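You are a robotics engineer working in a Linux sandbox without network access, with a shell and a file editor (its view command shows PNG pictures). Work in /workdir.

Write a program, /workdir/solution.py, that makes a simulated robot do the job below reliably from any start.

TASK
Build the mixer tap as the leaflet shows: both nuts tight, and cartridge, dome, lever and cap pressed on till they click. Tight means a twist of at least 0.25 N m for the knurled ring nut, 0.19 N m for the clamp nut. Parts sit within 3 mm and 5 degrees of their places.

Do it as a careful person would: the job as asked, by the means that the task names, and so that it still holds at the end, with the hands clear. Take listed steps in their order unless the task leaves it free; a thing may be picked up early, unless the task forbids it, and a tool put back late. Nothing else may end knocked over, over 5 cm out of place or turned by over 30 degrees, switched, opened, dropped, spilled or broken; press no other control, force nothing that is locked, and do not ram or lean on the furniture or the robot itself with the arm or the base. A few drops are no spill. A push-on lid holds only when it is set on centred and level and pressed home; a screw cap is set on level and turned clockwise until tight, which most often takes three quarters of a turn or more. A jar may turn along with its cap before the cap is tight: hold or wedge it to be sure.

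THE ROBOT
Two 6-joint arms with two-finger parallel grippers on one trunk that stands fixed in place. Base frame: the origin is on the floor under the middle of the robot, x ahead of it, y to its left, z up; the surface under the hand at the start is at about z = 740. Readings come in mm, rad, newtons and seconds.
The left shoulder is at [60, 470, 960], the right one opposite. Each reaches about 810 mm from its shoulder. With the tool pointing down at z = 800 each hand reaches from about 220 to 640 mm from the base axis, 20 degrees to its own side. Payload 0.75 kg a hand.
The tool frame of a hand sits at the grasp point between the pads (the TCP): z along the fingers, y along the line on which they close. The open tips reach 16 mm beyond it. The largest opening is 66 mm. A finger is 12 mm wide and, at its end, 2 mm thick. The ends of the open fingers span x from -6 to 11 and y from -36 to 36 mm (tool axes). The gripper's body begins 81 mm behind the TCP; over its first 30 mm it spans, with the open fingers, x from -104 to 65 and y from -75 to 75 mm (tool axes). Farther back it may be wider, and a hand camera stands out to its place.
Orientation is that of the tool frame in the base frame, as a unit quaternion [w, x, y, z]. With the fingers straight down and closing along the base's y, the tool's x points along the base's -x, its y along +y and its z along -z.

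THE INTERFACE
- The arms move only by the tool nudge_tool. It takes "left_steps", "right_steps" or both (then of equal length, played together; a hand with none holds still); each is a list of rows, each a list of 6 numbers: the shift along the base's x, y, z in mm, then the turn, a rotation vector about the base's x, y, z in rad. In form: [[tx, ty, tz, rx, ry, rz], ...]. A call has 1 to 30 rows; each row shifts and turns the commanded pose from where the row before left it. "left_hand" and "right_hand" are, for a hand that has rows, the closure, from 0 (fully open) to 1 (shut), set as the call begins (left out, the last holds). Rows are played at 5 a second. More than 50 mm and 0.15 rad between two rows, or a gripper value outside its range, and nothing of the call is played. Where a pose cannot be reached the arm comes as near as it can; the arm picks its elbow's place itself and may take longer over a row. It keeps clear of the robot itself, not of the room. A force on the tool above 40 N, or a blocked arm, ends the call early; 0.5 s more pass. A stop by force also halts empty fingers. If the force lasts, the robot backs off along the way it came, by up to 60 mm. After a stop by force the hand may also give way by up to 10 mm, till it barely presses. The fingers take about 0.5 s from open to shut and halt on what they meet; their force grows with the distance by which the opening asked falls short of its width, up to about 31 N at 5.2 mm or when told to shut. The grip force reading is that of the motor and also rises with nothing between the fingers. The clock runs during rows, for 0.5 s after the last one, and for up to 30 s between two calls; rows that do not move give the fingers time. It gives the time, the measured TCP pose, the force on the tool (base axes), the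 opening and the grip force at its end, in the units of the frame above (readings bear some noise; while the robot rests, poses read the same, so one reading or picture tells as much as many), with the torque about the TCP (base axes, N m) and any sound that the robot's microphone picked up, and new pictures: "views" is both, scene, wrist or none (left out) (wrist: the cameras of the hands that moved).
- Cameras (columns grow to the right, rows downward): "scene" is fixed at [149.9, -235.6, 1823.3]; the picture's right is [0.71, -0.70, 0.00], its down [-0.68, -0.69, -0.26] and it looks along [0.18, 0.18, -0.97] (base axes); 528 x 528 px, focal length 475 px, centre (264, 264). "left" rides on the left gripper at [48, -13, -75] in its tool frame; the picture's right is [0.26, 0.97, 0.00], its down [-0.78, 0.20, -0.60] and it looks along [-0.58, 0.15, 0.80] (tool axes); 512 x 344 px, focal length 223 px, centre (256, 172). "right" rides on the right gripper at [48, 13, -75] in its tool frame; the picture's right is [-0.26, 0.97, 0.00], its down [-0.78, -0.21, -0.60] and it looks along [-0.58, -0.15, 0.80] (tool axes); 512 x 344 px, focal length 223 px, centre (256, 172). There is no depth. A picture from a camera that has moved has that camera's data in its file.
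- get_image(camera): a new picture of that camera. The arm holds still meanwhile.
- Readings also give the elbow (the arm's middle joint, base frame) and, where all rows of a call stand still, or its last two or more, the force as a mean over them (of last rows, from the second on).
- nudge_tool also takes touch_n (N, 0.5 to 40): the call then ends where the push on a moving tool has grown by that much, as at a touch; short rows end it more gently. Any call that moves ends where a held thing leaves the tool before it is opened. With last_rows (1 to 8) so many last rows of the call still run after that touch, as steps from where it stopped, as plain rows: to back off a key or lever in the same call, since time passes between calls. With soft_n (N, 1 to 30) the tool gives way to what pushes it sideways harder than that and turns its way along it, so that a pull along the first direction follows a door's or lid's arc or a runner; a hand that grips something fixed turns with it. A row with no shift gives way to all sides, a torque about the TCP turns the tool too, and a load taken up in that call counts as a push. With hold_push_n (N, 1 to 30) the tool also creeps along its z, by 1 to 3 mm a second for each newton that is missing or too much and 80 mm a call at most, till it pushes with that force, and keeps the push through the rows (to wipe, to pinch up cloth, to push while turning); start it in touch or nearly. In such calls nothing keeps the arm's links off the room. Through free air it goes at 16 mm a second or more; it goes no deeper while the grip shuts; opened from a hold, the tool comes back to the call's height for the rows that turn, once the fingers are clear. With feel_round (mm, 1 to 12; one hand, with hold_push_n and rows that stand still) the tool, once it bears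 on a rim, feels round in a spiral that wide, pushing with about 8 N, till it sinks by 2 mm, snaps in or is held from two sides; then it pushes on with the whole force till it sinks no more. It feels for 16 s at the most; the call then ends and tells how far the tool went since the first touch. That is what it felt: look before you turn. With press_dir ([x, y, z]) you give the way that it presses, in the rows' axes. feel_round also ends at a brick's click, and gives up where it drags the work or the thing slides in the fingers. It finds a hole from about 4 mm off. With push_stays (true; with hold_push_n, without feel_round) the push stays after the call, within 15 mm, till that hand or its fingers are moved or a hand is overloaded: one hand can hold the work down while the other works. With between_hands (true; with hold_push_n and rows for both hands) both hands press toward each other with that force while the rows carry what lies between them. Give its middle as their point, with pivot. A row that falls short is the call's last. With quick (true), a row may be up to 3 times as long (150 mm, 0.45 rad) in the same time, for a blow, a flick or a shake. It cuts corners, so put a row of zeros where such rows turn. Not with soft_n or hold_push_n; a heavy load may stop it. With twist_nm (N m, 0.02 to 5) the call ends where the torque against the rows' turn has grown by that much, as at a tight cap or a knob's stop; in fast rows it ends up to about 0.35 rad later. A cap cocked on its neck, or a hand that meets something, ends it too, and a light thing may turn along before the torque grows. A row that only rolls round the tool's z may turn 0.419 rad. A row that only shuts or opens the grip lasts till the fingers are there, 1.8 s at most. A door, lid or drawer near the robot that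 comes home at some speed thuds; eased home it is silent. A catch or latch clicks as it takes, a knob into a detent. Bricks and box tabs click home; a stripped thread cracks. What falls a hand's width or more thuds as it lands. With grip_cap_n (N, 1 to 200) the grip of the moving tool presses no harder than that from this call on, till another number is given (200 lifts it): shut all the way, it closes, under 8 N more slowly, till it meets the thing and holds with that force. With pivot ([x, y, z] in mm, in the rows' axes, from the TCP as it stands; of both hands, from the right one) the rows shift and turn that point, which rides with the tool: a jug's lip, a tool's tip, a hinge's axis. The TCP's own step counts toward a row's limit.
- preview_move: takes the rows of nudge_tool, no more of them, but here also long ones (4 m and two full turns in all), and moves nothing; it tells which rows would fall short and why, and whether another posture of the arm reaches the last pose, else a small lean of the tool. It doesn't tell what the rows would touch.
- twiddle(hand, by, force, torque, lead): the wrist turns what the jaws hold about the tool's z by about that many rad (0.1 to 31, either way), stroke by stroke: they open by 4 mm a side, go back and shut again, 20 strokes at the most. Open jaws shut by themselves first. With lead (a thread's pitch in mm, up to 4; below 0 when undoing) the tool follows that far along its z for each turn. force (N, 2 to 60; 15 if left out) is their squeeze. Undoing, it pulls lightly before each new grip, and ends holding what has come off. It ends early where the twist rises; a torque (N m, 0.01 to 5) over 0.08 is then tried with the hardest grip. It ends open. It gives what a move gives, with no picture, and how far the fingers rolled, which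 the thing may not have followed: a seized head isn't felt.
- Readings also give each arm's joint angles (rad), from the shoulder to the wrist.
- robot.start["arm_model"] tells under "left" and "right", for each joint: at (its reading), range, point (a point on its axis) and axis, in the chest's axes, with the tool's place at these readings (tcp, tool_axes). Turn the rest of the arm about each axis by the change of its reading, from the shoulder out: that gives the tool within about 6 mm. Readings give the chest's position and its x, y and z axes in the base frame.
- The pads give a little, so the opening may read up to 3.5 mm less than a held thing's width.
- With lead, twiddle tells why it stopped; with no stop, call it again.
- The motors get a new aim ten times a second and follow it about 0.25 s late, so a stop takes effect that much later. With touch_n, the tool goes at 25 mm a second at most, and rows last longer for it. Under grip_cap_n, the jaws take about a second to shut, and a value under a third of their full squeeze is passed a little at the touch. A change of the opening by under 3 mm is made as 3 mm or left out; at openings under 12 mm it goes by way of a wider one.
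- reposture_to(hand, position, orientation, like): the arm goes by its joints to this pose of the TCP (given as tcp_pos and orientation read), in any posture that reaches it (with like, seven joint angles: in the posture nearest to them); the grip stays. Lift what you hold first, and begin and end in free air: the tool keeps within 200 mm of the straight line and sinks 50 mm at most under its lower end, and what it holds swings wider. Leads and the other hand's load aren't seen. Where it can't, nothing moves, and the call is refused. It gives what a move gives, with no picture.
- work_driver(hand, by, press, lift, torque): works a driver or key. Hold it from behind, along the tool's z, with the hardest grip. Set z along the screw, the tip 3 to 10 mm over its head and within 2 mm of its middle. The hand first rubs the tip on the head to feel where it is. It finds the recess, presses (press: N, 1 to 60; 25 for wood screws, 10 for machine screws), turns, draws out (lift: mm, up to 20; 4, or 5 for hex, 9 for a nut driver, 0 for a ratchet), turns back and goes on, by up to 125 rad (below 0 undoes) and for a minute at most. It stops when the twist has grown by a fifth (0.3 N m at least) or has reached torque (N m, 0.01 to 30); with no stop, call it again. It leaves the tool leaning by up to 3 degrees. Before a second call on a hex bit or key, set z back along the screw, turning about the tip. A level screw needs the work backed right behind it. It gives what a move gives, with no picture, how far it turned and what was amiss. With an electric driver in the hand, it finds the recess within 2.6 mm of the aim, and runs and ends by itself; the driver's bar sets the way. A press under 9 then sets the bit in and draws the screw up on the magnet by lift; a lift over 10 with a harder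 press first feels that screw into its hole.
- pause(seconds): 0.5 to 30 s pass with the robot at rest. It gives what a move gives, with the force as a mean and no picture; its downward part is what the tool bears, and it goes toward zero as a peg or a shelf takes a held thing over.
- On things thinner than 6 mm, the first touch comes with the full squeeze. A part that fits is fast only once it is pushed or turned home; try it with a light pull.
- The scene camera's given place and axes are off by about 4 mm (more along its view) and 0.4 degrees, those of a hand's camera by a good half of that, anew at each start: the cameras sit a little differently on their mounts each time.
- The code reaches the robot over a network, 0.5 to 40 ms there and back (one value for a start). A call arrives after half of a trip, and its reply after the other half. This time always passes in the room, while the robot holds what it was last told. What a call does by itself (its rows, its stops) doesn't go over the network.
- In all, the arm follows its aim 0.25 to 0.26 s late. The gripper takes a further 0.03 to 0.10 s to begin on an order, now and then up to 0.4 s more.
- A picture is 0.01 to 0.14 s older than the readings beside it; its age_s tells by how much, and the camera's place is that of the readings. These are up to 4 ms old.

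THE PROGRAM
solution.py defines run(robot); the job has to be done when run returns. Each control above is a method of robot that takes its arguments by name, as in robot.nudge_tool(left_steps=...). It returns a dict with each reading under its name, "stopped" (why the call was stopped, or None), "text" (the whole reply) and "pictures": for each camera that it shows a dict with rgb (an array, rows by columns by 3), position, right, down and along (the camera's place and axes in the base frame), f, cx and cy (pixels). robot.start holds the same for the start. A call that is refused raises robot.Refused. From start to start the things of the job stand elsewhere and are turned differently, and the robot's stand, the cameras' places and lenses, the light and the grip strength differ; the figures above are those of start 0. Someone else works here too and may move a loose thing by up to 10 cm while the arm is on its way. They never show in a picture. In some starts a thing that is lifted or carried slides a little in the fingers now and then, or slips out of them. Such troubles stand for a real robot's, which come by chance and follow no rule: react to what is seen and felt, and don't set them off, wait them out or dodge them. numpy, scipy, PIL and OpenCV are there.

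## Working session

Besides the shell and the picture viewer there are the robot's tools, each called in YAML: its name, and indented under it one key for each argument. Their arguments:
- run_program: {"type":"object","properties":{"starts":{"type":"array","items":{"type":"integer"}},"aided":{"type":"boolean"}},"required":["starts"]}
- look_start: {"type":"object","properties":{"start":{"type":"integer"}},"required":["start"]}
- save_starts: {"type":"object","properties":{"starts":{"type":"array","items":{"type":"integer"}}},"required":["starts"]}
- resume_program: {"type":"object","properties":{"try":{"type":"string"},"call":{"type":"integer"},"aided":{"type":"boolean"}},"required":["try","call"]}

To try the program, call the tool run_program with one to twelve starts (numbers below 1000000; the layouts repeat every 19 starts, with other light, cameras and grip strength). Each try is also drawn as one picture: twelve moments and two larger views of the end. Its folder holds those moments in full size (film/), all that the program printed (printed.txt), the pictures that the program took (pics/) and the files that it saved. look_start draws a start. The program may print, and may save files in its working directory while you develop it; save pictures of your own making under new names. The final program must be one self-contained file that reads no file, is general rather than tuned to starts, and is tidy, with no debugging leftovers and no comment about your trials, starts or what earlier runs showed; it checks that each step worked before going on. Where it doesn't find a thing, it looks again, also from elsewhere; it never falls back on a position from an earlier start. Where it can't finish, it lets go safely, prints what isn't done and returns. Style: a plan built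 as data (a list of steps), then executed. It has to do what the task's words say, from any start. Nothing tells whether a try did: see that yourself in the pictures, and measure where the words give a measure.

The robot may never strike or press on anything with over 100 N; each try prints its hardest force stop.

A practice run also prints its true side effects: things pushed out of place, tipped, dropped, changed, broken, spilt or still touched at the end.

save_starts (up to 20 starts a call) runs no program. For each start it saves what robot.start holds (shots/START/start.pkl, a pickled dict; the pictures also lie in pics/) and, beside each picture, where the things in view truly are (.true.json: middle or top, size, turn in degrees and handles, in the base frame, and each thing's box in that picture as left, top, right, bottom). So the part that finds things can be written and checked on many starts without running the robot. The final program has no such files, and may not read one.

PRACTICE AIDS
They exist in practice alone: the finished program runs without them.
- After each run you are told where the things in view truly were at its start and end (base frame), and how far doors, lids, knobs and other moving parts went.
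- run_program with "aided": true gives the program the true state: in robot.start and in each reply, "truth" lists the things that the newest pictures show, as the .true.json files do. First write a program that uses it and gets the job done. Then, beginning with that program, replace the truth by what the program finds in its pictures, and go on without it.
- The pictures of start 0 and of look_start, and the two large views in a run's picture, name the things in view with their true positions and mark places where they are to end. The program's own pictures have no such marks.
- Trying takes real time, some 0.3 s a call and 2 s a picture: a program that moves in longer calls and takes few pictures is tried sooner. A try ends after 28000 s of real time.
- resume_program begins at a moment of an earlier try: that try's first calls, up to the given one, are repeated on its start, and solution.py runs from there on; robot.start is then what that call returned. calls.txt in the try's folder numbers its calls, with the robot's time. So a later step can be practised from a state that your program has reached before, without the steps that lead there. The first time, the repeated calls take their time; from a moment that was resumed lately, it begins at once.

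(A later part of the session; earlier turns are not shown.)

```bash
cd /workdir; sed -n 1,300p src/l_build.py
```

```text
# ---------------------------------------------------------------- building the tap

@dataclass(eq=False)
class Step:
    """One step of the plan. Heights are those of the part's foot over the body's foot (mm)."""
    title: str
    action: object
    part: str = None
    entry: float = 0    # where it first meets the tap
    catch: float = 0    # how far it goes without force
    seat: float = 0     # where it belongs
    yaw: float = 0      # how far to the left of the front it is to point (degrees)
    remedy: tuple = ()  # the steps to take if it fails, before it is tried again


def assembled(fittings):
    return functools.reduce(lambda tap, step: joined(tap, step.part, step.seat), fittings, SHAPES["body"])


class Fitter(Bench):
    PITCH = 1.5                 # of both nuts' threads (mm)
    ENOUGH, TIGHT = 0.3, 0.45   # the least twist that a nut must be felt to take, and the twist aimed at (N m)
    HOVER = 18                  # how far over the tap a part is brought
    # How choosy to be about a pick, from most to least: slack in its cost, margin to other things, reach to spare.
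    DEMANDS = ((11, 4, 8), (50, 4, 8), (50, 1, 1))

    def __init__(self, robot, plan):
        super().__init__(robot)
        self.fittings, self.fitted = [step for step in plan if step.entry], []
        self.finished = assembled(self.fittings)
        self.turned, self.drag, self.leeway = 0, 0.2, 2.0

    def seat(self, height):
        return self.body.pose @ Pose(Z * height)

    def fitting(self, name):
        return next(step for step in self.fittings if step.part == name)

    def attach(self, step, thing):
        self.loose.remove(thing)
        self.fittings.remove(step)
        self.fitted.append(step)
        self.body.shape = assembled(self.fitted)

    # ---- getting a part to where it can be taken to the tap

    def look_at_all(self, _):
        self.find_board()
        self.survey([step.part for step in self.fittings])

    def mounts(self, step):
        """For each arm and kind of grasp that suits for putting a part on the tap: the cost, and the best grasp of that kind."""
        options = {}
        for arm, (kind, variants) in itertools.product(self.arms, grasps(step.part).items()):
            for grasp in variants if kind[0] == 0 and abs(kind[1]) <= 35 else ():
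                high, low = (self.seat(height) @ grasp.tool for height in (step.entry + self.HOVER, max(step.catch, 50)))
                poses = [high, low] + [self.hooked(high)] * (step.action is Fitter.drop_on)
                if arm.spare(high) > 12 and all(map(arm.reaches, poses)) and clears(self.fixed, low, 66):
                    droop = abs(grasp.tool.R[1, 1]) * abs(SHAPES[step.part].centre[0]) / 3
                    poor_view = max(0, grasp.lean) / 2 + 10 * max(0, -grasp.tool.R[0, 0]) * (step.part == "lever")
                    cost = abs(grasp.lean) + abs(math.degrees(arm.angles(high)[5])) / 30 + droop + poor_view
                    if cost < options.get((arm, kind), [np.inf])[0]:
                        options[arm, kind] = cost, grasp
        if not options:
            raise Trouble("the tap is out of reach")
        return options

    def ready(self, thing, relief, mounts, spare):
        """The picks, with their whole cost, by which a part can go straight from where it stands onto the tap."""
        if angle(thing.pose.z, Z) < 3 or angle(thing.pose.z, Z) < 15 and lies_flat(thing):
            for (arm, kind), (extra, _) in mounts.items():
                for cost, _, grasp in self.picks(arm, thing, relief, [kind], spare):
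                    yield cost + extra, arm, grasp

    def later(self, thing, margin):
        """The relief around a part as it will be when the tap is complete."""
        return self.relief(thing, margin).plus([Thing("tap", self.finished, self.body.pose)], margin)

    def shifts(self, thing, stances_, relief, good, margin, spare):
        """Ways to set a part down in one of the stances, at a place that is `good`: part, arm, grasp, tool, pose."""
        picks = [pick for arm in self.arms for pick in self.picks(arm, thing, self.relief(thing, margin), grasps(thing.name), spare)]
        return ((thing, *way) for stance in stances_ for way in self.ways_down(thing, picks, stance, relief, good))

    def first_shifts(self, thing, relief, good):
        """Ways to begin a series of shifts that brings a part to a `good` place, those of the shortest series first."""
        every = [(0, arm, variants[0]) for arm in self.arms for variants in grasps(thing.name).values()]
        tilt, stances_ = angle(thing.pose.z, Z), ["upright"]
        for _ in range(3):
            useful = {(arm, grasp.kind) for stance in stances_
                      for arm, grasp, *_ in self.ways_down(thing, every, stance, relief, good, rooms=[2], most=250)}
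            stances_ = list(stances(thing.name))[:1 if tilt < 15 else 4 if tilt > 120 else 2 + (thing.name in POINTED)]

            def good(there, useful=useful):
                return any(any(self.picks(arm, there, relief, [kind], 18)) for arm, kind in useful)

            for _, margin, spare in self.DEMANDS[1:]:
                yield from self.shifts(thing, stances_, relief, good, margin, spare)

    def moves(self, step, things, around):
        """What could be done next for a step, best first: part, arm, grasp and, unless it is ready, how to set it down."""
        options = self.mounts(step)
        least = max(17, min(cost for cost, _ in options.values()))
        for caution in (5, 0):
            reliefs = {thing: around(thing, 7 - caution).widened(caution) for thing in things}
            for slack, margin, spare in self.DEMANDS:
                mounts = {key: option for key, option in options.items() if option[0] < least + slack}
                picks = [(*pick, thing) for thing in things for pick in self.ready(thing, around(thing, margin), mounts, spare)]
                yield from ((thing, arm, grasp) for _, arm, grasp, thing in sorted(picks, key=lambda pick: pick[0]))
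                aims = {thing: lambda there, relief=relief: any(self.ready(there, relief, mounts, 18)) for thing, relief in reliefs.items()}
                for thing in things:
                    yield from self.shifts(thing, ["upright"], reliefs[thing], aims[thing], margin, spare)
            for thing in things:
                yield from self.first_shifts(thing, reliefs[thing], aims[thing])

    def prepare(self, step, around):
        """Shifts a part till it is ready to be fitted, given the relief `around` it. Returns the pick: arm, part, grasp."""
        for _ in range(8):
            things = [thing for thing in self.loose if thing.name == step.part] or [self.search(step.part)]
            if not (move := next(self.moves(step, things, around), None)):
                self.lose(things[0], things[0].centre)
                raise Trouble(f"there is no way to take hold of the {step.part}")
            thing, arm, grasp, *way_down = move
            if not way_down:
                return arm, thing, grasp
            if self.pick(arm, thing, grasp):
                self.set_down(arm, *way_down)
        raise Trouble(f"the {step.part} could not be set ready")

    def stand_up(self, step):
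        if any(thing.name == step.part and angle(thing.pose.z, Z) > 10 for thing in self.loose):
            self.prepare(self.fitting(step.part), self.later)

    def make_room(self, step):
        """Moves the parts that the spout would put out of reach."""
        way = Relief(self.board.pose).plus([Thing(step.part, SHAPES[step.part], self.seat(0))], 75)
        for thing in list(self.loose):
            if thing.name != step.part and way.at(thing.centre) > TABLE_Z:
                self.prepare(self.fitting(thing.name), self.later)

    # ---- looking at what is on the tap

    def find_on_tap(self, step, pictures):
        """Seeks a part anywhere along the tap, level or askew. Returns its pose in the body's frame, or None."""
        shape, options = SHAPES[step.part], []
        tap = Thing("body", assembled(other for other in self.fitted if other.part != step.part), self.body.pose)
        if step.part in POINTED:
            turns = [about(Z, yaw) for yaw in sorted(np.arange(-180, 180, 2.5), key=abs)]
        else:
            turns = [np.eye(3)] + [about(about(Z, yaw) @ X, tilt) for yaw in range(0, 360, 30) for tilt in (14, 28)]
        heights = np.arange(step.seat, max(step.entry + 9, step.seat + 1), 2.5)
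        poses = [self.seat(height) @ Pose(R[:, 2] * [7, 7, 0], R) for height in heights for R in turns]
        for k in [0, *np.argsort(-sharpness(shape, poses, pictures, 2.0))[:5]]:
            thing, level = Thing(step.part, shape, poses[k]), not k or step.part in POINTED
            share = fit(thing, pictures, (1, 1, 1, 1, 1, 5) if level else (2, 2, 2, 4, 4, 4), (5, 4, 3, 2), [tap])
            options.append((share + 0.05 * (not k), thing))
        share, thing = max(options, key=lambda option: option[0])
        NOTE("on tap?", step.part, share, self.body.pose.inv(thing.pose.p), angle(thing.pose.z, Z), bearing((self.body.pose.inv @ thing.pose).R[:, 0]), pic=(pictures[0], [thing, tap]))
        return self.body.pose.inv @ thing.pose if share > (0.5 if step.part in COLOURS else 0.4) else None

    def fell_on(self, step):
        """Whether a part that left the fingers over the tap has slid to its place. If it hangs higher, it counts as loose."""
        place = self.last_seen.get(step.part)
        if place is None or norm((place - self.body.pose.p)[:2]) > 60:
            return False
        pose = self.find_on_tap(step, self.find_body())
        if pose is None:
            return False
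        del self.last_seen[step.part]
        self.loose.append(Thing(step.part, SHAPES[step.part], self.body.pose @ pose))
        if step.action is not Fitter.drop_on and (pose.p[2] > step.catch + 3.5 or angle(pose.z, Z) > 8):
            return False
        self.attach(step, self.loose[-1])
        return True

    # ---- putting a part on

    def bring(self, step):
        """Fetches a part and holds it over the tap. Returns the arm, and the tool's pose for each height of the part."""
        for _ in range(4):
            arm, thing, grasp = self.prepare(step, self.relief)
            if self.pick(arm, thing, grasp):
                break
        else:
            raise Trouble(f"the {step.part} could not be picked up")
        load = arm.load
        spin = self.mounts(step)[arm, grasp.kind][1].tool @ grasp.tool.inv

        def at(height):
            return self.seat(height) @ spin @ load.pose.inv

        for again in (False, True):
            self.travel(arm, arm.drawn_in(at(step.entry + self.HOVER), 3))
            picture = arm.look()
            self.see_load(arm, picture)
            if self.see_body([picture]) or again:
                break
            self.find_body()
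        if not arm.reaches(at(step.entry + 7), 1):
            raise Trouble(f"the {step.part} sits askew in the fingers")
        arm.move(at(step.entry + 7), 5)
        arm.settle(at(step.entry + 7), 0.7, load.pose.p, height=0.25)
        NOTE("over", arm.hand, grasp.kind, slant(arm.pose), where(self, arm))
        return arm, at

    def height(self, arm):
        """Of the foot of the part in the hand."""
        if not self.holds(arm):
            raise Trouble(f"the {arm.load.thing.name} has slipped out of the {arm.hand} hand")
        return self.body.pose.inv(arm.pose(arm.load.pose.p))[2]

    @staticmethod
    def bear_down(arm, goal, force, tip):
        command = arm.bearing_on(goal, -Z * force, tip)
        arm.send(list(np.linspace(arm.command, command, 4)[1:]) + [command] * 2)

    def lead_down(self, arm, at, goal):
        """Lowers the part in the hand onto the tap; where it catches, bears on it and feels round. Returns the height reached."""
        tip = arm.load.pose.p
        while self.height(arm) > goal + 2.5 and not self.clicked:
            before = self.height(arm)
            arm.follow(arm.line(at(max(goal - 2, before - 11)), 3), free=False)
            NOTE("lower", where(self, arm), arm.force)
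            for force, first, last in ((9, 1, 3), (12, 2, 4), (15, 3, 6), (20, 1, 4)):
                if self.height(arm) < max(goal + 2.5, before - 4) or self.clicked:
                    break
                self.bear_down(arm, at(self.height(arm)), force, tip)
                if self.height(arm) > max(goal + 2.5, before - 4) and not self.clicked:
                    arm.wiggle(first, last, tip)
                NOTE("wiggle", force, where(self, arm), arm.force)
            if self.height(arm) > max(goal + 2.5, before - 4):
                break
        return self.height(arm)

    def leave_on(self, arm, step):
        """Lets go of a part on the tap and lifts the hand clear of it."""
        thing, rise = arm.load.thing, step.entry + self.HOVER - self.height(arm)
        self.let_go(arm, arm.drawn_in(arm.pose.shifted(Z * rise), 3))
        return thing

    def outward(self, tool):
        """The way from the tap's axis to a tool that holds a ring by its wall."""
        return tool.R[:, 1] * np.sign((tool.p - self.body.pose.p) @ tool.R[:, 1])

    def hooked(self, tool):
        """That tool, tipped so that the ring's far side hangs low."""
        return tool.turned(about(np.cross(self.outward(tool), Z), 10), tool(Z * TIP)).shifted(self.outward(tool) * 1.2)

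    def drop_on(self, step):
        """The soft seal is held by its wall, hooked over the tube and let fall; the next ring takes it along if it hangs."""
        arm, at = self.bring(step)
        thing, aside = arm.load.thing, self.outward(at(0)) * 3
        high, low = (self.hooked(at(height)) for height in (step.entry + 13, step.catch))
        arm.move(high, 4)
        arm.settle(high, 0.7, arm.load.pose.p, height=0.25)
        arm.follow(arm.line(low, 2.5), free=False)
        NOTE("hooked", where(self, arm), arm.force)
        arm.load = None
        self.lose(thing, self.body.pose.p)
        arm.follow(arm.line(low.shifted(aside), 2), free=False, closure=1 - 11 / 66)
        arm.send([arm.command] * 2)
        arm.follow(arm.line(high.shifted(aside + Z * 5), 5))
        arm.open(66)
        if not self.fell_on(step):
            raise Trouble("the seal has fallen off the tap")

    def slip_on(self, step):
        """Leads a part down as far as the hand can follow, and lets it slide the rest."""
        arm, at = self.bring(step)
        relief = self.fixed.plus([self.body])
        goal = next(height for height in np.arange(step.catch, step.entry + 9)
                    if clears(relief, at(height).shifted(Z * 1.5), arm.load.grasp.pinch.opening))
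        if self.lead_down(arm, at, goal) > goal + 3:
            raise Trouble(f"the {step.part} does not go on")
        self.attach(step, self.leave_on(arm, step))

    def heading(self, step):
        """How far to the left of the front the spout or the lever points."""
        pose = self.find_on_tap(step, self.find_body())
        if pose is None:
            raise Trouble(f"the {step.part} is not seen on the tap")
        return bearing(pose.R[:, 0])

    def check_heading(self, step):
        if abs(self.heading(step)) > self.leeway:
            self.leeway += 0.8
            raise Trouble(f"the {step.part} has turned along with its nut")

    def point(self, step):
        """Swivels the spout or the lever, by its far end, till it points to the front."""
        for leeway in (0.8, 1.1, 1.5, 2):
            yaw = self.heading(step)
            if abs(yaw - step.yaw) < leeway:
                return
            tools = [self.seat(step.seat) @ Pose(R=about(Z, k)) @ HANDLES[step.part] for k in steps(yaw, step.yaw, 2)]
            arm = self.nearest(tools[0].p)
            if not all(arm.reaches(tool, 3) for tool in tools):
                raise Trouble(f"the {step.part} points out of reach")
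            self.travel(arm, arm.drawn_in(backed(tools[0], 42)))
```

```bash
cd /workdir; sed -n 300,570p src/l_build.py
```

```text
            self.travel(arm, arm.drawn_in(backed(tools[0], 42)))
            self.approach(arm, tools[0])
            arm.shut()
            arm.follow([arm.angles(tool) for tool in tools], free=False)
            arm.settle(tools[-1], 1.0, Z * 8, 3, height=0.1)
            NOTE("pointed", arm.opening, arm.pose.p - tools[-1].p, arm.force)
            self.back_off(arm)
        raise Trouble(f"the {step.part} does not stay pointing to the front")

    @staticmethod
    def back_off(arm):
        arm.relax()
        arm.open(66)
        arm.move(arm.drawn_in(arm.pose.shifted(Z * 50), 3), 8)

    # ---- the parts that click

    @property
    def clicked(self):
        return any(arm.clicked for arm in self.arms)

    def press_on(self, step):
        """Leads a part on and presses it, through the grip, till it clicks."""
        arm, at = self.bring(step)
        if self.lead_down(arm, at, step.catch) > step.catch + 4 and not self.clicked:
            raise Trouble(f"the {step.part} does not go on")
        for force in range(8, 33, 6):
            if not self.clicked:
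                self.bear_down(arm, at(max(self.height(arm) - 1, step.seat)), force, arm.load.pose.p)
                NOTE("press", force, where(self, arm), arm.force)
        self.attach(step, self.leave_on(arm, step))

    def press_home(self, step):
        """If a part has not clicked yet, presses on its top with the finger tips."""
        if self.clicked:
            return
        if step.part in POINTED:
            self.point(step)
        else:
            self.find_body()
        top, arm = TOPS[step.part], self.nearest(self.body.pose.p)
        tools = (Pose(self.seat(step.seat).p) @ top.tool(arm.azimuth(self.body.pose.p), lean) for lean in range(0, 60, 5))
        tool = next(tool for tool in tools if arm.reaches(tool.shifted(Z * 30), 10))
        self.travel(arm, tool.shifted(Z * 30))
        arm.open(top.width)
        self.approach(arm, tool.shifted(Z * (step.catch - step.seat + 3)))
        for force in range(9, 34, 6):
            if not self.clicked:
                self.bear_down(arm, tool, force, Z * TIP)
                NOTE("top press", force, arm.pose.p - tool.p, arm.force)
        arm.relax()
        arm.move(tool.shifted(Z * 30), 8)
        arm.open(66)
        if not self.clicked:
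            raise Trouble(f"the {step.part} does not click")

    # ---- the nuts

    def start_nut(self, step):
        """Sets a nut on its thread and, bearing on it, gives it a first turn."""
        arm, at = self.bring(step)
        if self.lead_down(arm, at, step.catch) > step.catch + 8:
            raise Trouble(f"the {step.part} does not go on")
        turns = self.turns(arm, at(step.catch - 3), range(0, -181, -6))
        if turns:
            arm.follow([arm.angles(pose) for pose in turns], free=False, twist_nm=0.35)
        NOTE("started", len(turns) * 6, where(self, arm), arm.force)
        if self.height(arm) > step.catch + 3.5:
            raise Trouble(f"the {step.part} does not reach its thread")
        self.attach(step, self.leave_on(arm, step))
        self.turned = len(turns) * 6

    def turns(self, arm, tool, degrees, spare=10):
        """A tool's pose turned about the tap by each of the angles, for as long as the arm can follow."""
        poses = []
        for pose in (tool.turned(about(Z, k), self.body.pose.p) for k in degrees):
            jump = poses and abs(arm.angles(pose) - arm.angles(poses[-1])).max() > 1
            if jump or not (arm.reaches(pose, spare) and clears(self.fixed, pose, 66)):
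                break
            poses.append(pose)
        return poses

    def stroke(self, step, arm):
        """The tool's poses, 6 degrees apart, for a long clockwise stroke on a nut. A nearly straight arm is less exact."""
        height, options = max(step.seat, step.catch - self.turned / 360 * self.PITCH), []
        for lean, spare in itertools.product(range(0, 36, 5), (19, 10)):
            tool = Pose(self.seat(height + 1.5).p) @ PINCHES[step.part][0].tool(arm.azimuth(self.body.pose.p), lean)
            poses = self.turns(arm, tool, range(0, 145, 6), spare)[::-1] + self.turns(arm, tool, range(0, -145, -6), spare)[1:]
            options.append(((len(poses) > 4) * (min(len(poses), 19) - lean / 8 + spare), poses))
        poses = max(options, key=lambda option: option[0])[1]
        if len(poses) < 5:
            raise Trouble("the tap is out of reach")
        return poses

    def reach_for_nut(self, step):
        """Brings an open hand down round a nut. Returns the arm."""
        self.find_body()
        arm = self.nearest(self.body.pose.p)
        poses = self.stroke(step, arm)
        self.travel(arm, arm.drawn_in(poses[len(poses) // 2].shifted(Z * 50)))
        self.see_body([arm.look()])
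        poses = self.stroke(step, arm)
        self.approach(arm, poses[len(poses) // 2])
        return arm

    @staticmethod
    def grip_nut(step, arm, poses):
        """Swings the open hand back to the start of a stroke, and shuts it. Returns the stroke's angles."""
        now = min(range(len(poses)), key=lambda k: poses[k].gap(arm.pose)[1])
        arm.go([arm.angles(pose) for pose in poses[now::-2] + poses[:1]])
        arm.settle(poses[0], 0.9, Z * 12, 7, height=0.6)
        arm.check_place(poses[0], 3.5)
        arm.shut()
        if abs(arm.opening - PINCHES[step.part][0].width) > 3.5:
            raise Trouble(f"the fingers closed to {arm.opening:.0f} mm on the {step.part}")
        return [arm.angles(pose) for pose in poses]

    def tighten(self, step):
        """Turns a nut stroke by stroke till it is tight."""
        arm, expected = self.reach_for_nut(step), (step.catch - step.seat) / self.PITCH * 360
        while self.turned < 2 * expected:
            if self.turn_nut(arm, self.grip_nut(step, arm, self.stroke(step, arm))):
                self.back_off(arm)
                if self.turned < 0.55 * expected:
                    raise Trouble(f"the {step.part} jams on its thread")
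                return
            arm.relax()
            arm.open(66)
            self.see_body([arm.look()])
        raise Trouble(f"the {step.part} does not get tight")

    def slacken(self, step):
        arm = self.reach_for_nut(step)
        path = self.grip_nut(step, arm, self.stroke(step, arm)[::-1])[:10]
        arm.follow(path, free=False)
        self.turned -= 6 * len(path)
        self.back_off(arm)

    def twist(self, arm):
        """The twist on a nut, from the torque reading and from how far the springy wrist lags."""
        lag = (arm.command - arm.q - arm.play.lead(arm.q, 1))[5]
        return (arm.torque[2] - self.drag + lag * Play.STIFFNESS[5] / 1000 / -arm.pose.z[2]) / 2

    def turn_nut(self, arm, path):
        """Turns the nut in the fingers along a path; from where it resists, in half steps. Returns whether it is tight."""
        path = [q for a, b in zip(path, path[1:]) for q in (a, (a + b) / 2)] + path[-1:]
        k, last, twists = 0, len(path) - 1, [0]
        while k < last and max(twists) < self.ENOUGH:
            if arm.follow(path[:k:-2][::-1], free=False, twist_nm=0.25):
                k, twists = max(k, min(range(last + 1), key=lambda k: abs(path[k][5] - arm.q[5]))), [0]
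                while k < last and len(twists) < 7 and max(twists) < self.TIGHT:
                    k += 1
                    arm.follow([path[k]] * 3, free=False)
                    twists.append(self.twist(arm))
                    NOTE("careful", self.turned + k * 3, "twist", twists[-1], arm.torque[2], arm.force)
            else:
                k, self.drag = last, np.clip(arm.torque[2], 0.1, 0.3)
                NOTE("turn", self.turned + k * 3, "slant", slant(arm.pose), "twist", self.twist(arm), arm.torque[2], arm.force)
        self.turned += 3 * k
        return max(twists) >= self.ENOUGH

    # ---- the run of a step, mishaps, and the end

    def do(self, step, again):
        if again:
            self.recover()
        if step.entry:
            if not again:
                self.turned = 0
                for arm in self.arms:
                    arm.clicked = False
            if self.fell_on(step):
                return
        step.action(self, step)

    def recover(self):
        """Frees the hands: puts down what they hold, and draws them back."""
        for arm in self.arms:
            arm.relax()
            if arm.load and self.holds(arm):
                self.put_aside(arm)
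                continue
            if arm.load:
                self.lose(arm.load.thing, arm.pose.p)
                arm.load = None
            arm.open(min(66, arm.opening + 12))
            if arm.pose.p[2] < 950:
                arm.follow(arm.line(arm.drawn_in(arm.pose.shifted(Z * 45), 3), 8))
            arm.open(66)

    def put_aside(self, arm):
        thing = arm.load.thing
        thing.pose = arm.pose @ arm.load.pose
        for stance in stances(thing.name):
            for _, _, tool, rest in self.ways_down(thing, [(0, arm, arm.load.grasp)], stance, self.relief(thing, 7), lambda there: True):
                return self.set_down(arm, tool, rest)
        raise Trouble(f"there is no room for the {thing.name}")

    def stand_back(self, _):
        for arm in self.arms:
            self.park(arm)


# ---------------------------------------------------------------- the plan

TIGHTEN_RING_NUT = Step("tighten the ring nut", Fitter.tighten, "ring nut", catch=105.5, seat=101)
POINT_SPOUT_AGAIN = (
    Step("slacken the ring nut", Fitter.slacken, "ring nut", catch=105.5, seat=101),
    Step("point the spout to the front", Fitter.point, "spout", seat=38, yaw=1),
    TIGHTEN_RING_NUT)
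PLAN = [
    Step("find the parts", Fitter.look_at_all),
    Step("stand the cartridge up, so that it cannot roll", Fitter.stand_up, "cartridge"),
    Step("fit the base seal", Fitter.drop_on, "base seal", entry=128, catch=122, seat=14),
    Step("fit the base ring", Fitter.slip_on, "base ring", entry=128, catch=19, seat=19),
    Step("fit the lower slide ring", Fitter.slip_on, "slide ring", entry=128, catch=31, seat=31),
    Step("make room for the spout", Fitter.make_room, "spout"),
    Step("fit the spout", Fitter.slip_on, "spout", entry=128, catch=38, seat=38),
    Step("fit the upper slide ring", Fitter.slip_on, "slide ring", entry=128, catch=94, seat=94),
    Step("start the ring nut", Fitter.start_nut, "ring nut", entry=128, catch=105.5, seat=101),
    Step("point the spout to the front", Fitter.point, "spout", seat=38, yaw=2.6),     # the nut drags it back
    TIGHTEN_RING_NUT,
    Step("check the spout's heading", Fitter.check_heading, "spout", seat=38, remedy=POINT_SPOUT_AGAIN),
    Step("set the cartridge in", Fitter.press_on, "cartridge", entry=128, catch=107.5, seat=97.3),
    Step("click the cartridge home", Fitter.press_home, "cartridge", catch=107.5, seat=97.3),
    Step("start the clamp nut", Fitter.start_nut, "clamp nut", entry=166, catch=120.5, seat=116),
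    Step("tighten the clamp nut", Fitter.tighten, "clamp nut", catch=120.5, seat=116),
    Step("fit the limiter ring", Fitter.slip_on, "limiter ring", entry=166, catch=137, seat=137),
    Step("set the dome on", Fitter.press_on, "dome", entry=166, catch=115, seat=114),
    Step("click the dome home", Fitter.press_home, "dome", catch=115, seat=114),
    Step("set the lever on", Fitter.press_on, "lever", entry=166, catch=153.3, seat=152),
    Step("click the lever home", Fitter.press_home, "lever", catch=153.3, seat=152),
    Step("set the cap on", Fitter.press_on, "cap", entry=179, catch=175, seat=174),
    Step("click the cap home", Fitter.press_home, "cap", catch=175, seat=174),
    Step("take the hands away", Fitter.stand_back),
]
GIVE_UP = Step("free the hands", Fitter.stand_back)
ATTEMPTS = 4


def attempt(fitter, step, first=0):
    """Tries a step a few times. Returns whether it worked."""
    for count in range(first, ATTEMPTS):
        try:
            fitter.do(step, again=count > 0)
            return True
        except Trouble as trouble:
            print(f"{step.title}: {trouble}")
            NOTE("TROUBLE", trouble)
        if not all(attempt(fitter, other) for other in step.remedy):
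            break
    return False


def carry_out(fitter, plan):
    for number, step in enumerate(plan):
        NOTE("STEP", step.title, mark=(fitter, PLAN.index(step)))
        if not attempt(fitter, step):
            attempt(fitter, GIVE_UP, first=1)
            print("not done:", "; ".join(step.title for step in plan[number:]))
            return
    print("the tap is built")


def run(robot):
    carry_out(Fitter(robot, PLAN), PLAN)
```

```bash
cd /workdir; cat src/e_kin.py src/h_space.py src/j_grasp.py; cat dev/stub.py dev/h.py dev/st.py dev/ed.py
```

```text
# ---------------------------------------------------------------- kinematics

class Linkage:
    """An arm as its motors see it. Angles: azimuth, upper arm from upright, elbow, forearm roll, wrist pitch, roll."""

    REAL = [0, 1, 3, 4, 5, 6]

    def __init__(self, model, chest):
        points, axes = np.array(model["point"]), np.array(model["axis"])
        self.shoulder = points[1] + chest
        self.upper, self.fore, self.hand = (norm(b - a) for a, b in
                                            ((points[1], points[3]), (points[3], points[5]), (points[5], model["tcp"])))
        mirror = np.sign(axes[0, 2])
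        self.signs = np.array([mirror, 1, 1, mirror, 1, mirror])
        crank = math.radians(angle(Z, points[3] - points[1])) - model["at"][1]
        self.zeros = np.array([0, crank, -crank, 0, 0, 0])
        self.limits = np.sort([self.angles(side) for side in np.array(model["range"]).T], axis=0)

    def angles(self, readings):
        return np.array(readings)[self.REAL] * self.signs + self.zeros

    def chain(self, q):
        """Each joint's axis and a point on it, and the tool's pose."""
        R, p, axes, points = np.eye(3), self.shoulder, [], []
        for axis, value, length in zip((Z, Y, Y, Z, Y, Z), q, (0, self.upper, self.fore, 0, self.hand, 0)):
            axes.append(R @ axis)
            points.append(p)
            R = R @ turn(axis * value)
            p = p + R[:, 2] * length
        return np.array(axes), np.array(points), Pose(p, R)

    def stretch(self, pose):
        """How far the wrist is from the shoulder, short of the arm's full length (mm, below 0 out of reach)."""
        return self.upper + self.fore - norm(pose.p - self.hand * pose.z - self.shoulder)

    def solve(self, pose):
        """The angles for a pose, with the elbow up and the wrist not flipped."""
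        x, y, z = pose.p - self.hand * pose.z - self.shoulder
        d = min(math.hypot(x, y, z), self.upper + self.fore - 1e-3)
        azimuth, lean = math.atan2(y, x), math.atan2(math.hypot(x, y), z)
        at_shoulder, at_wrist = (math.acos(np.clip((a * a + d * d - b * b) / (2 * a * d), -1, 1))
                                 for a, b in ((self.upper, self.fore), (self.fore, self.upper)))
        M = (turn(Z * azimuth) @ turn(Y * (lean + at_wrist))).T @ pose.R
        return np.array([azimuth, lean - at_shoulder, at_shoulder + at_wrist, math.atan2(M[1, 2], M[0, 2]),
                         math.acos(np.clip(M[2, 2], -1, 1)), math.atan2(M[2, 1], -M[2, 0])])

    def jacobian(self, q):
        axes, points, tool = self.chain(q)
        return np.c_[np.cross(axes, tool.p - points), axes].T


class Calibration:
    """How the true arm differs from its readings: joint zeros, the seat of its base, the seat of its camera."""

    SPREAD = np.r_[np.radians([0.8, 0.6, 0.7, 2.5, 2, 2.8]), 12, 12, 3, np.radians([0.5] * 2), 2.5, 2.5, 4, np.radians([0.2] * 3)]

    def __init__(self, linkage):
        self.linkage = linkage
        self.values = np.zeros(len(self.SPREAD))

    def correction(self, q):
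        """Takes what is read at the angles q to where it truly is."""
        axes, points, _ = self.linkage.chain(q)
        fix = Pose()
        for axis, point, zero in zip(axes[::-1], points[::-1], self.values[5::-1]):
            fix = fix.turned(turn(axis * zero), point)
        return fix.turned(turn([*self.values[9:11], 0]), self.linkage.shoulder).shifted(self.values[6:9])

    def true(self, read):
        return self.correction(self.linkage.solve(read)) @ read

    def angles(self, true):
        """The readings at which the tool is truly at this pose."""
        seat = Pose().turned(turn([*self.values[9:11], 0]), self.linkage.shoulder).shifted(self.values[6:9])
        return self.linkage.solve(seat.inv @ true) - self.values[:6]

    def place(self, picture):
        """Puts a hand camera's picture where it was truly taken."""
        fix = self.correction(picture.angles)
        picture.camera = fix @ picture.given @ Pose(self.values[11:14], turn(self.values[14:]))
        picture.tool = fix @ picture.read

    def slopes(self, picture, points, pull):
        """How the points' pixels follow each value."""
        axes, pivots, _ = self.linkage.chain(picture.angles + self.values[:6])
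        camera = picture.camera
        joints = [(pull * np.cross(axis, points - pivot)).sum(1) for axis, pivot in zip(axes, pivots)]
        arm = np.c_[np.transpose(joints), pull, np.cross(points - self.linkage.shoulder, pull)[:, :2]]
        return -np.c_[arm, pull @ camera.R, np.cross(points - camera.p, pull) @ camera.R]


# ---------------------------------------------------------------- the workplace as a map of heights

LOW, HIGH = np.array([-296.0, -480.0]), np.array([260.0, 480.0])    # the mapped area, in the board's frame
TRUNK_X, TRUNK_Z = 197.0, 850.0     # the hands keep this far in front of the robot's own stand, or over it


class Relief:
    """The height of what stands at each place on and around the board."""

    CELL = 2.0
    SIZE = ((HIGH - LOW) / CELL).astype(int)

    def __init__(self, board, heights=None):
        self.board, self.scale = board, np.float32(np.c_[board.R.T[:2, :2], board.inv.p[:2] - LOW] / self.CELL)
        self.heights = np.full(self.SIZE, TABLE_Z, np.float32) if heights is None else heights

    def cells(self, points):
        """The numbers of the cells under points."""
        rows, columns = (np.clip(points[..., 0] * a + points[..., 1] * b + c, 0, size - 1).astype(np.int32)
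                         for (a, b, c), size in zip(self.scale, self.SIZE))
        return rows * np.int32(self.SIZE[1]) + columns

    def places(self):
        """The middle of each cell, at its height."""
        local = LOW + (grid(*map(np.arange, self.SIZE)) + 0.5) * self.CELL
        return np.c_[self.board(np.c_[local, 0 * local[:, 0]])[:, :2], self.heights.ravel()].reshape(*self.SIZE, 3)

    def at(self, points):
        return self.heights.take(self.cells(points))

    def plus(self, things, margin=0):
        """This relief with things added, each made wider by the margin."""
        tops = np.zeros_like(self.heights)
        for thing in things:
            points = thing.pose(thing.shape.surface(1.5))
            np.maximum.at(tops.reshape(-1), self.cells(points), np.float32(points[:, 2]))
        return Relief(self.board, np.maximum(self.heights, widened(tops, margin)))

    def widened(self, margin):
        return Relief(self.board, widened(self.heights, margin))

    def lift(self, points):
        """By how much a body's points would have to rise to be clear of it."""
        return (self.at(points) - points[..., 2]).max(-1)


def widened(image, margin):
    """An image's high values spread by a margin (mm), or its low ones if that is negative."""
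    size = 2 * round(abs(margin) / Relief.CELL) + 1
    disc = cv2.getStructuringElement(cv2.MORPH_ELLIPSE, (size, size))
    return (cv2.dilate if margin > 0 else cv2.erode)(image, disc, borderValue=0)


def bare_ground(board):
    ground = Relief(board)
    local = board.inv(Relief(board).places)[..., :2]
    for block in BOARD.solids:
        ground.heights[np.all((local > block.low[:2]) & (local < block.high[:2]), -1)] = BOARD_Z + block.high[2]
    return ground


def come_to_rest(shape, centres, axes, ground, strides=(14, 14, 14, 14, 7, 7, 3.5, 2, 1)):
    """Tips a shape, from each of the axes, till its centre of mass lies lowest at each of the places. Returns poses."""
    points = (shape.surface(min(shape.radius / 6, 10)) - shape.centre).astype(np.float32)
    centres, axes = np.float32(np.multiply(centres, [1, 1, 0])), np.array(axes, np.float32)
    ways = [ground.board.R @ about(Z, yaw) @ X for yaw in range(0, 360, 45)]
    heights = ground.lift(points @ axes.swapaxes(1, 2) + centres[:, None])
    busy = np.arange(len(axes))
    for k, stride in enumerate(strides):
        tried = np.array([about(way, stride) for way in ways], np.float32)[:, None] @ axes[busy]
        lifts = np.array([ground.lift(points @ each.swapaxes(1, 2) + centres[busy, None]) for each in tried])
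        best, each = lifts.argmin(0), np.arange(len(busy))
        lower = lifts[best, each] < heights[busy] - 0.02
        axes[busy[lower]], heights[busy[lower]] = tried[best, each][lower], lifts[best, each][lower]
        busy = busy[lower] if strides[k + 1:k + 2] == (stride,) else np.arange(len(axes))
    return [Pose(centre + Z * height - R @ shape.centre, R) for centre, height, R in zip(centres, heights, axes)]


@functools.cache
def stances(name):
    """The ways in which a part can lie on a flat top (z = 0), as poses with its centre of mass over the origin."""
    shape, flat = SHAPES[name], Relief(Pose(), np.zeros(Relief.SIZE, np.float32))
    axes = [np.eye(3), about(X, 90), about(X, -90), about(X, 180)]
    poses = come_to_rest(shape, np.zeros((4, 3)), axes, flat, (4, 4, 4, 4, 2, 2, 1, 1, 0.5, 0.5) * (name in POINTED))
    return dict(zip(("upright", "on its side", "on its other side", "upside down"), poses))


# ---------------------------------------------------------------- ways to hold the parts

TIP = 16.0          # the finger tips lie this far beyond the TCP
HOUSING = [Block((-24, -77, -110), (24, 77, -74)), Block((-36, -32, -200), (32, 32, -100)), Block((-106, -27, -152), (-30, 27, -106)),
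           Block((22, -27, -95), (59, 27, -70)), Block((22, -27, -95), (66, 27, -80))]
FINGER = np.array([(-75, -28, 24, 28), (-45, -28, 24, 28), (-28, -20, 14, 25), (-15, -14, 12, 14), (0, -8, 10, 6),
                   (TIP, -6, 6, 3)])      # z, least and greatest x, thickness


def facing(yaw, lean=0.0):
    """The tool's axes when its camera looks toward the bearing `yaw`, and its fingers lean that way."""
    return about(Z, yaw) @ about(Y, -lean) @ DOWN


@functools.cache
def gripper(opening):
    """Points on the gripper, in the tool frame, and how far each should stay above things."""
    levels = np.r_[np.arange(TIP, -30, -5.0), np.arange(-35, -75, -10.0)]
    low, high, thick = (np.interp(levels, FINGER[:, 0], FINGER[:, k]) for k in (1, 2, 3))
    fingers = [np.c_[x, side * (opening / 2 + y), levels]
               for side in (1, -1) for x in (low, (low + high) / 2, high) for y in (0 * thick, thick)]
    points = np.concatenate(fingers + [block.surface(16) for block in HOUSING])
    return np.float32(points), np.float32(np.interp(points[:, 2], [-60, -10, 5], [5, 2, -1]))


@dataclass(eq=False)
class Pinch:
    """A round stretch of a part, from height `low` to `high` along an axis, that the fingers can close on."""
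    width: float        # as the opening reads when it is held
    low: float
    high: float
    beyond: float       # how far the tips go past the middle of their touch
    spins: tuple = tuple(range(0, 360, 15))
    leans: tuple = tuple(range(-175, 181, 5))
    axis: Pose = Pose()
    aside: float = 0.0  # for a ring's wall: its distance from the axis

    @property
    def opening(self):
        return min(66, round(self.width + (14 if self.aside else 20)))

    def tool(self, spin, lean):
        R = facing(spin, lean)
        room = -self.beyond * R[2, 2] + math.copysign(6 * R[2, 0], -R[2, 2])
        height = np.clip((self.low if R[2, 2] <= 0 else self.high) + room, self.low, self.high)
        return self.axis @ Pose(Z * height + R @ [0, self.aside, self.beyond - TIP], R)


# The first pinch of a part is the one with which it goes on the tap.
PINCHES = {
    "base seal": [Pinch(4.5, 0.3, 4.5, 3.5, leans=tuple(range(-40, 41, 5)), aside=25.5)],
    "base ring": [Pinch(57, 1.5, 9, 5)],
    "slide ring": [Pinch(53.5, 0.8, 6.2, 4)],
    "spout": [Pinch(55, 43.5, 54, 6, spins=(90, 270), leans=tuple(range(-35, 36, 5))),
              Pinch(21, 33, 33, 10, tuple(range(0, 360, 5)), (-90, 90), Pose(PIPE[0], swing(Z, PIPE[1] - PIPE[0])))],
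    "ring nut": [Pinch(54.5, 2.5, 10.5, 6)],
    "cartridge": [Pinch(22.5, 40, 49, 6, leans=tuple(range(-35, 36, 5))), Pinch(33, 20, 34, 10)],
    "clamp nut": [Pinch(47.5, 6, 18, 10)],
    "limiter ring": [Pinch(30.5, 1, 7.2, 4)],
    "dome": [Pinch(54.5, 8, 22, 10)],
    "lever": [Pinch(43, 4, 17, 10)],
    "cap": [Pinch(22.6, 1.2, 8.5, 4)],
}
TWINS = {"base ring": "ring nut", "ring nut": "base ring"}      # they look alike, but differ in width
# Where the finger tips, at this opening, can press on a part from above.
TOPS = {"cartridge": Pinch(14, 50.5, 50.5, 0), "dome": Pinch(34, 32, 32, 0), "lever": Pinch(26, 20, 20, 0), "cap": Pinch(4, 10.5, 10.5, 0)}
# Where the fingers take a part on the tap to swivel it.
HANDLES = {"spout": Pose([-140, 0, 49], DOWN), "lever": Pose([-85, 0, 28], DOWN)}


@dataclass(eq=False)
class Grasp:
    pinch: Pinch
    lean: int
    tool: Pose      # in the part's frame
    kind: tuple     # grasps of one kind differ only by a turn of a round part about its axis


@functools.cache
def grasps(name):
    """A part's grasps, by their kind."""
    found, shape = {}, SHAPES[name]
    for number, pinch in enumerate(PINCHES[name]):
        points = gripper(pinch.opening)[0]
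        points = np.r_[points, points[points[:, 2] > 0] - Z * 12]
        for spin, lean in itertools.product(pinch.spins, pinch.leans):
            tool = pinch.tool(spin, lean)
            if name not in POINTED or shape.depth(tool(points)).max() < -1.5:
                kind = number, lean, spin * (name in POINTED)
                found.setdefault(kind, []).append(Grasp(pinch, lean, tool, kind))
    return found


def slant(pose):
    """How far a tool is from pointing straight down (degrees)."""
    return math.degrees(math.acos(np.clip(-pose.R[2, 2], -1, 1)))


def backed(tool, distance):
    return tool.shifted(-tool.z * distance)


def clears(relief, tool, opening):
    points, margins = gripper(opening)
    points = tool(points)
    return (relief.at(points) + margins - points[:, 2]).max() < 0


@functools.cache
def set_down_grasps(name, stance):
    """The grasps with which a part can be set down on a flat top, in a stance. The spout may be let go tipped: it rocks upright."""
    rest, usable = stances(name)[stance], []
    for tip in (0, 24, -24) if (name, stance) == ("spout", "upright") else (0,):
        tipped = rest.turned(about(X, tip), -28 * np.sign(tip) * Y)
        tipped = tipped.shifted(Z * (rest(SHAPES[name].surface(4))[:, 2].min() - tipped(SHAPES[name].surface(4))[:, 2].min()))
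        for grasp in itertools.chain(*grasps(name).values()):
            tool, (points, margins) = tipped @ grasp.tool, gripper(grasp.pinch.opening)
            level = abs(tool.R[2, 1]) < (0.8 if name in POINTED else 0.05)
            if level and slant(tool) < 56 and (tool(points)[:, 2] - margins).min() > 0 and (not tip or slant(rest @ grasp.tool) > 60):
                usable.append(Grasp(grasp.pinch, grasp.lean, rest.inv @ tool, grasp.kind))
    return usable
import sys; sys.path.insert(0,'/workdir/dev')
import h
def run(robot): h.fresh(robot)
"""dev harness: loads src, logs NOTEs to log.txt, pickles the fitter at each step"""
import resource,sys,pickle,os,time,traceback,glob; sys.path.insert(0,'/workdir/dev')
import src; src.load(globals(),'z'); OPTIONS=[]
from mont import *
np.set_printoptions(precision=1,suppress=True,linewidth=200)
NM={'tap body':'body','swivel spout':'spout','knurled ring nut':'ring nut','tap cartridge':'cartridge','dome cover':'dome','mixer lever':'lever','lever cap':'cap'}
class S: clock=0; n=0; truth=[]; calls=0; f=None; fitter=None
class Proxy:
    def __init__(s,r): s.r=r; s.start=r.start; s.Refused=r.Refused
    def __getattr__(s,k):
        f=getattr(s.r,k)
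        def g(**a):
            r=f(**a); S.calls+=1; S.clock=r.get('clock',S.clock)
            if r.get('pictures') and 'truth' in r: S.truth=[dict(t,name=NM.get(t['name'],t['name'])) for t in r['truth'] if 'size' in t]
            ex=[l for l in r['text'].split('\n') if l.startswith('heard')]
            if ex or r.get('stopped'): NOTE('   !!',*ex,str(r.get('stopped'))[:110])
            return r
        return g
def drawpic(p,things,s=2,box=None):
    im=np.ascontiguousarray(cv2.resize((255*(p.rgb/255.)**.7).astype(np.uint8),None,fx=s,fy=s,interpolation=cv2.INTER_CUBIC))
    for t in things:
        for u in p.expect(t,things)[1]: cv2.circle(im,tuple(np.round((u+.5)*s-.5).astype(int)),0,(0,255,0),-1)
    if box is not None:
        u=np.round(p.project(np.array(box[0],float))*s).astype(int); w,h=box[1]*s//2,box[2]*s//2
        im=np.pad(im,((h,h),(w,w),(0,0))); u=np.clip(u,0,[512*s,344*s]); im=im[u[1]:u[1]+2*h,u[0]:u[0]+2*w]
    return im[::-1,::-1]
def where(f,a):
    q=f.body.pose.inv@a.pose@a.load.pose; return np.r_[q.p,np.degrees(np.cross(Z,q.z))[:2]]
def fmt(v):
    if isinstance(v,(float,np.floating)): return '%.2f'%v
    if isinstance(v,np.ndarray): return '['+' '.join('%.1f'%x for x in v.ravel())+']'
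    if isinstance(v,(list,tuple)): return '('+' '.join(map(fmt,v))+')'
    return str(v)
def bbc(t):
    P=t.pose(t.shape.surface(4)); return (P.min(0)+P.max(0))/2
def tru(t):
    c=[u for u in S.truth if u['name']==t.name]
    if not c: return ''
    u=min(c,key=lambda u:norm(u['centre']-t.centre)); return 'T%s t%d y%d'%(fmt(np.array(u['centre'])),u['tilt'],u['yaw'])
def meta(p): return dict({k:v for k,v in p.__dict__.items() if k not in('rgb','image','free')},gains=p.image.mean((0,1),dtype=float)/p.rgb.mean((0,1)))
def gains_of(tone): return BOARD_COLOUR/(np.exp(tone[2]+np.array([tone[0],0,tone[1]]))-4)
def dump(f,name):
    r=f.robot; f.robot=None
    for a in f.arms: a.robot=None; a.reply={k:v for k,v in a.reply.items() if k!='pictures'}
    pickle.dump(f,open(name,'wb')); f.robot=r
    for a in f.arms: a.robot=r
def NOTE(*args,pic=None,mark=None,survey=None):
    if S.f is None: S.f=open('log.txt','a'); os.makedirs('notes',exist_ok=True)
    tail=''
    if pic:
        S.n+=1; p,th=pic; tail='#%d %s'%(S.n,tru(th[0]))
        cv2.imwrite('notes/%03d.jpg'%S.n,np.ascontiguousarray(drawpic(p,th,2)[...,::-1]),[cv2.IMWRITE_JPEG_QUALITY,92])
        pickle.dump((p.rgb,meta(p),np.packbits(p.free),[(t.name,t.pose) for t in th],S.truth),open('notes/%03d.pkl'%S.n,'wb'))
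    if mark:
        f,k=mark; dump(f,'m%d.pkl'%k); tail='(%d) cpu %d calls %d'%(k,time.process_time(),S.calls)
        if getattr(S,'stop',None)==k: S.f.write('%.1f STOP (%d)\n'%(S.clock,k)); S.f.flush(); raise Stop
    if survey:
        f,pics,haze=survey; S.n+=1
        im=np.clip(np.stack([haze.shares[PALE,3]+haze.shares[SCARLET,3]+haze.shares[YELLOW,4],haze.shares[PALE,3]+haze.shares[YELLOW,4]+haze.shares[BLACK,4],haze.shares[PALE,3]+haze.shares[AZURE,5]],-1)*200+(1-f.table[...,None])*[0,0,55]+(f.fixed.heights[...,None]>f.bare.heights[...,None]+5)*[0,50,0],0,255).astype(np.uint8)
        for t in f.loose: im.reshape(-1,3)[haze.ground.cells(t.pose(t.shape.wires[::3,:3]))]=(255,0,255)
        cv2.imwrite('notes/%03d.jpg'%S.n,cv2.resize(im[::-1,::-1,::-1],None,fx=2,fy=2))
        pickle.dump([(p.rgb,meta(p),np.packbits(p.free)) for p in pics],open('notes/%03d.pkl'%S.n,'wb'))
        sh={id(o[2]):o[0] for o in OPTIONS}
        tail='#%d '%S.n+'; '.join('%s %s t%d %.2f'%(t.name,fmt(t.centre),angle(t.pose.z,Z),sh.get(id(t),0)) for t in f.loose if args[0]=='found' or t.name==args[1]); OPTIONS.clear()
    S.f.write('%.1f '%S.clock+' '.join(map(fmt,args))+' '+tail+'\n'); S.f.flush()
class Stop(Exception): pass
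def loadpic(rgb,d,free):
    p=Picture.__new__(Picture); p.__dict__.update(d); p.rgb=rgb; p.balance(d['gains'] if 'gains' in d else gains_of(d['board_tone'])); p.free=np.unpackbits(free)[:rgb.size//3].reshape(rgb.shape[:2]); return p
def guarded(fn):
    try: fn()
    except Stop: print('stopped as asked')
    except Exception: tb=traceback.format_exc(); print(tb[-700:]); NOTE('CRASH',tb)
    print('clock %d cpu %d calls %d rss %d'%(S.clock,time.process_time(),S.calls,resource.getrusage(0).ru_maxrss/1024))
def fresh(robot,stop=None):
    S.stop=stop; guarded(lambda:run(Proxy(robot)))
def revive(robot,run_,k):
    f=pickle.load(open('/workdir/runs/%s/m%d.pkl'%(run_,k),'rb')); f.robot=r=Proxy(robot)
    f.fittings=[s for s in PLAN[k:] if s.entry]; f.fitted=[s for s in PLAN[:k] if s.entry]; f.body.shape=assembled(f.fitted); f.finished=assembled(f.fitted+f.fittings)
    for t in f.loose: t.shape=SHAPES[t.name]
    for a in f.arms:
        a.robot=r; a.note(robot.start)
        if not hasattr(a,'gains'): a.gains=gains_of(a.tone)
    return upgrade(f)
def resume(robot,run_,k,stop=None):
    S.stop=stop; guarded(lambda:carry_out(revive(robot,run_,k),PLAN[k:]))
def upgrade(f):
    if f.board is not None and f.fixed.heights.shape[0]!=Relief.SIZE[0]:
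        n=Relief.SIZE[0]-f.fixed.heights.shape[0]; f.bare=bare_ground(f.board.pose); f.table=np.pad(f.table,((n,0),(0,0)))
        f.fixed=Relief(f.board.pose,np.float32(np.maximum(np.pad(f.fixed.heights,((n,0),(0,0)),'edge'),TRUNK_Z*(f.bare.places[...,0]<TRUNK_X))))
    return f
_send=Arm.send
def traced(arm,commands,closure=None,**o):
    r=_send(arm,commands,closure,**o)
    fr=sys._getframe(1); names=[]
    while fr and len(names)<3: names.append(fr.f_code.co_name); fr=fr.f_back
    loc=sys._getframe(1).f_locals; goal=loc['path'][-1] if 'path' in loc and len(loc['path']) else None
    miss='' if goal is None else 'miss %s dq %s'%(fmt(arm.pose.p-arm.calibration.true(arm.linkage.chain(goal)[2]).p),fmt(np.degrees(arm.q-goal)))
    odd=[l for l in arm.reply['text'].split('\n') if not l.startswith(('left','right','chest','clock','force','mean','picture'))]
    with open('trace.txt','a') as t: t.write('%.1f %s %s n%d %s sp%d %s lead %s off %s F%s w%.0f %s\n'%(S.clock,arm.hand[0],'<'.join(names),len(commands),fmt(arm.pose.p),arm.spare(arm.pose),miss,fmt(np.degrees(commands[-1]-arm.q)),fmt(arm.play.state[:3]),fmt(arm.force),arm.opening,' | '.join(odd)[:200]))
    return r
Arm.send=traced
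import sys; sys.path.insert(0,'/workdir/dev')
from h import *
def state(run,k):
    f=pickle.load(open(glob.glob('/workdir/runs/'+run.replace('_','_start'))[0]+'/m%d.pkl'%k,'rb')); f.fittings=[s for s in PLAN[k:] if s.entry]; f.fitted=[s for s in PLAN[:k] if s.entry]
    f.body.shape=assembled(f.fitted); f.finished=assembled(f.fitted+f.fittings)
    for t in f.loose: t.shape=SHAPES[t.name]
    return upgrade(f)
def note(run,n):
    run=glob.glob('/workdir/runs/'+run.replace('_','_start'))[0]; d=pickle.load(open('%s/notes/%03d.pkl'%(run,int(n)),'rb'))
    return loadpic(*d[:3]),[Thing(n,SHAPES[n],p) for n,p in d[3]],d[4]
def part(f,name): return [t for t in f.loose if t.name==name][0]
import glob
def sub(f,a,b,n=1):
    f=glob.glob('/workdir/src/%s_*.py'%f)[0]; s=open(f).read(); assert s.count(a)>=1,(f,a); assert n!=1 or s.count(a)==1,('many',f,a); open(f,'w').write(s.replace(a,b))
def between(f,a,b,new):
    """replaces from the start of a up to (not including) b"""
    f=glob.glob('/workdir/src/%s_*.py'%f)[0]; s=open(f).read(); i=s.index(a); j=s.index(b,i+1) if b else len(s); open(f,'w').write(s[:i]+new+s[j:])
```

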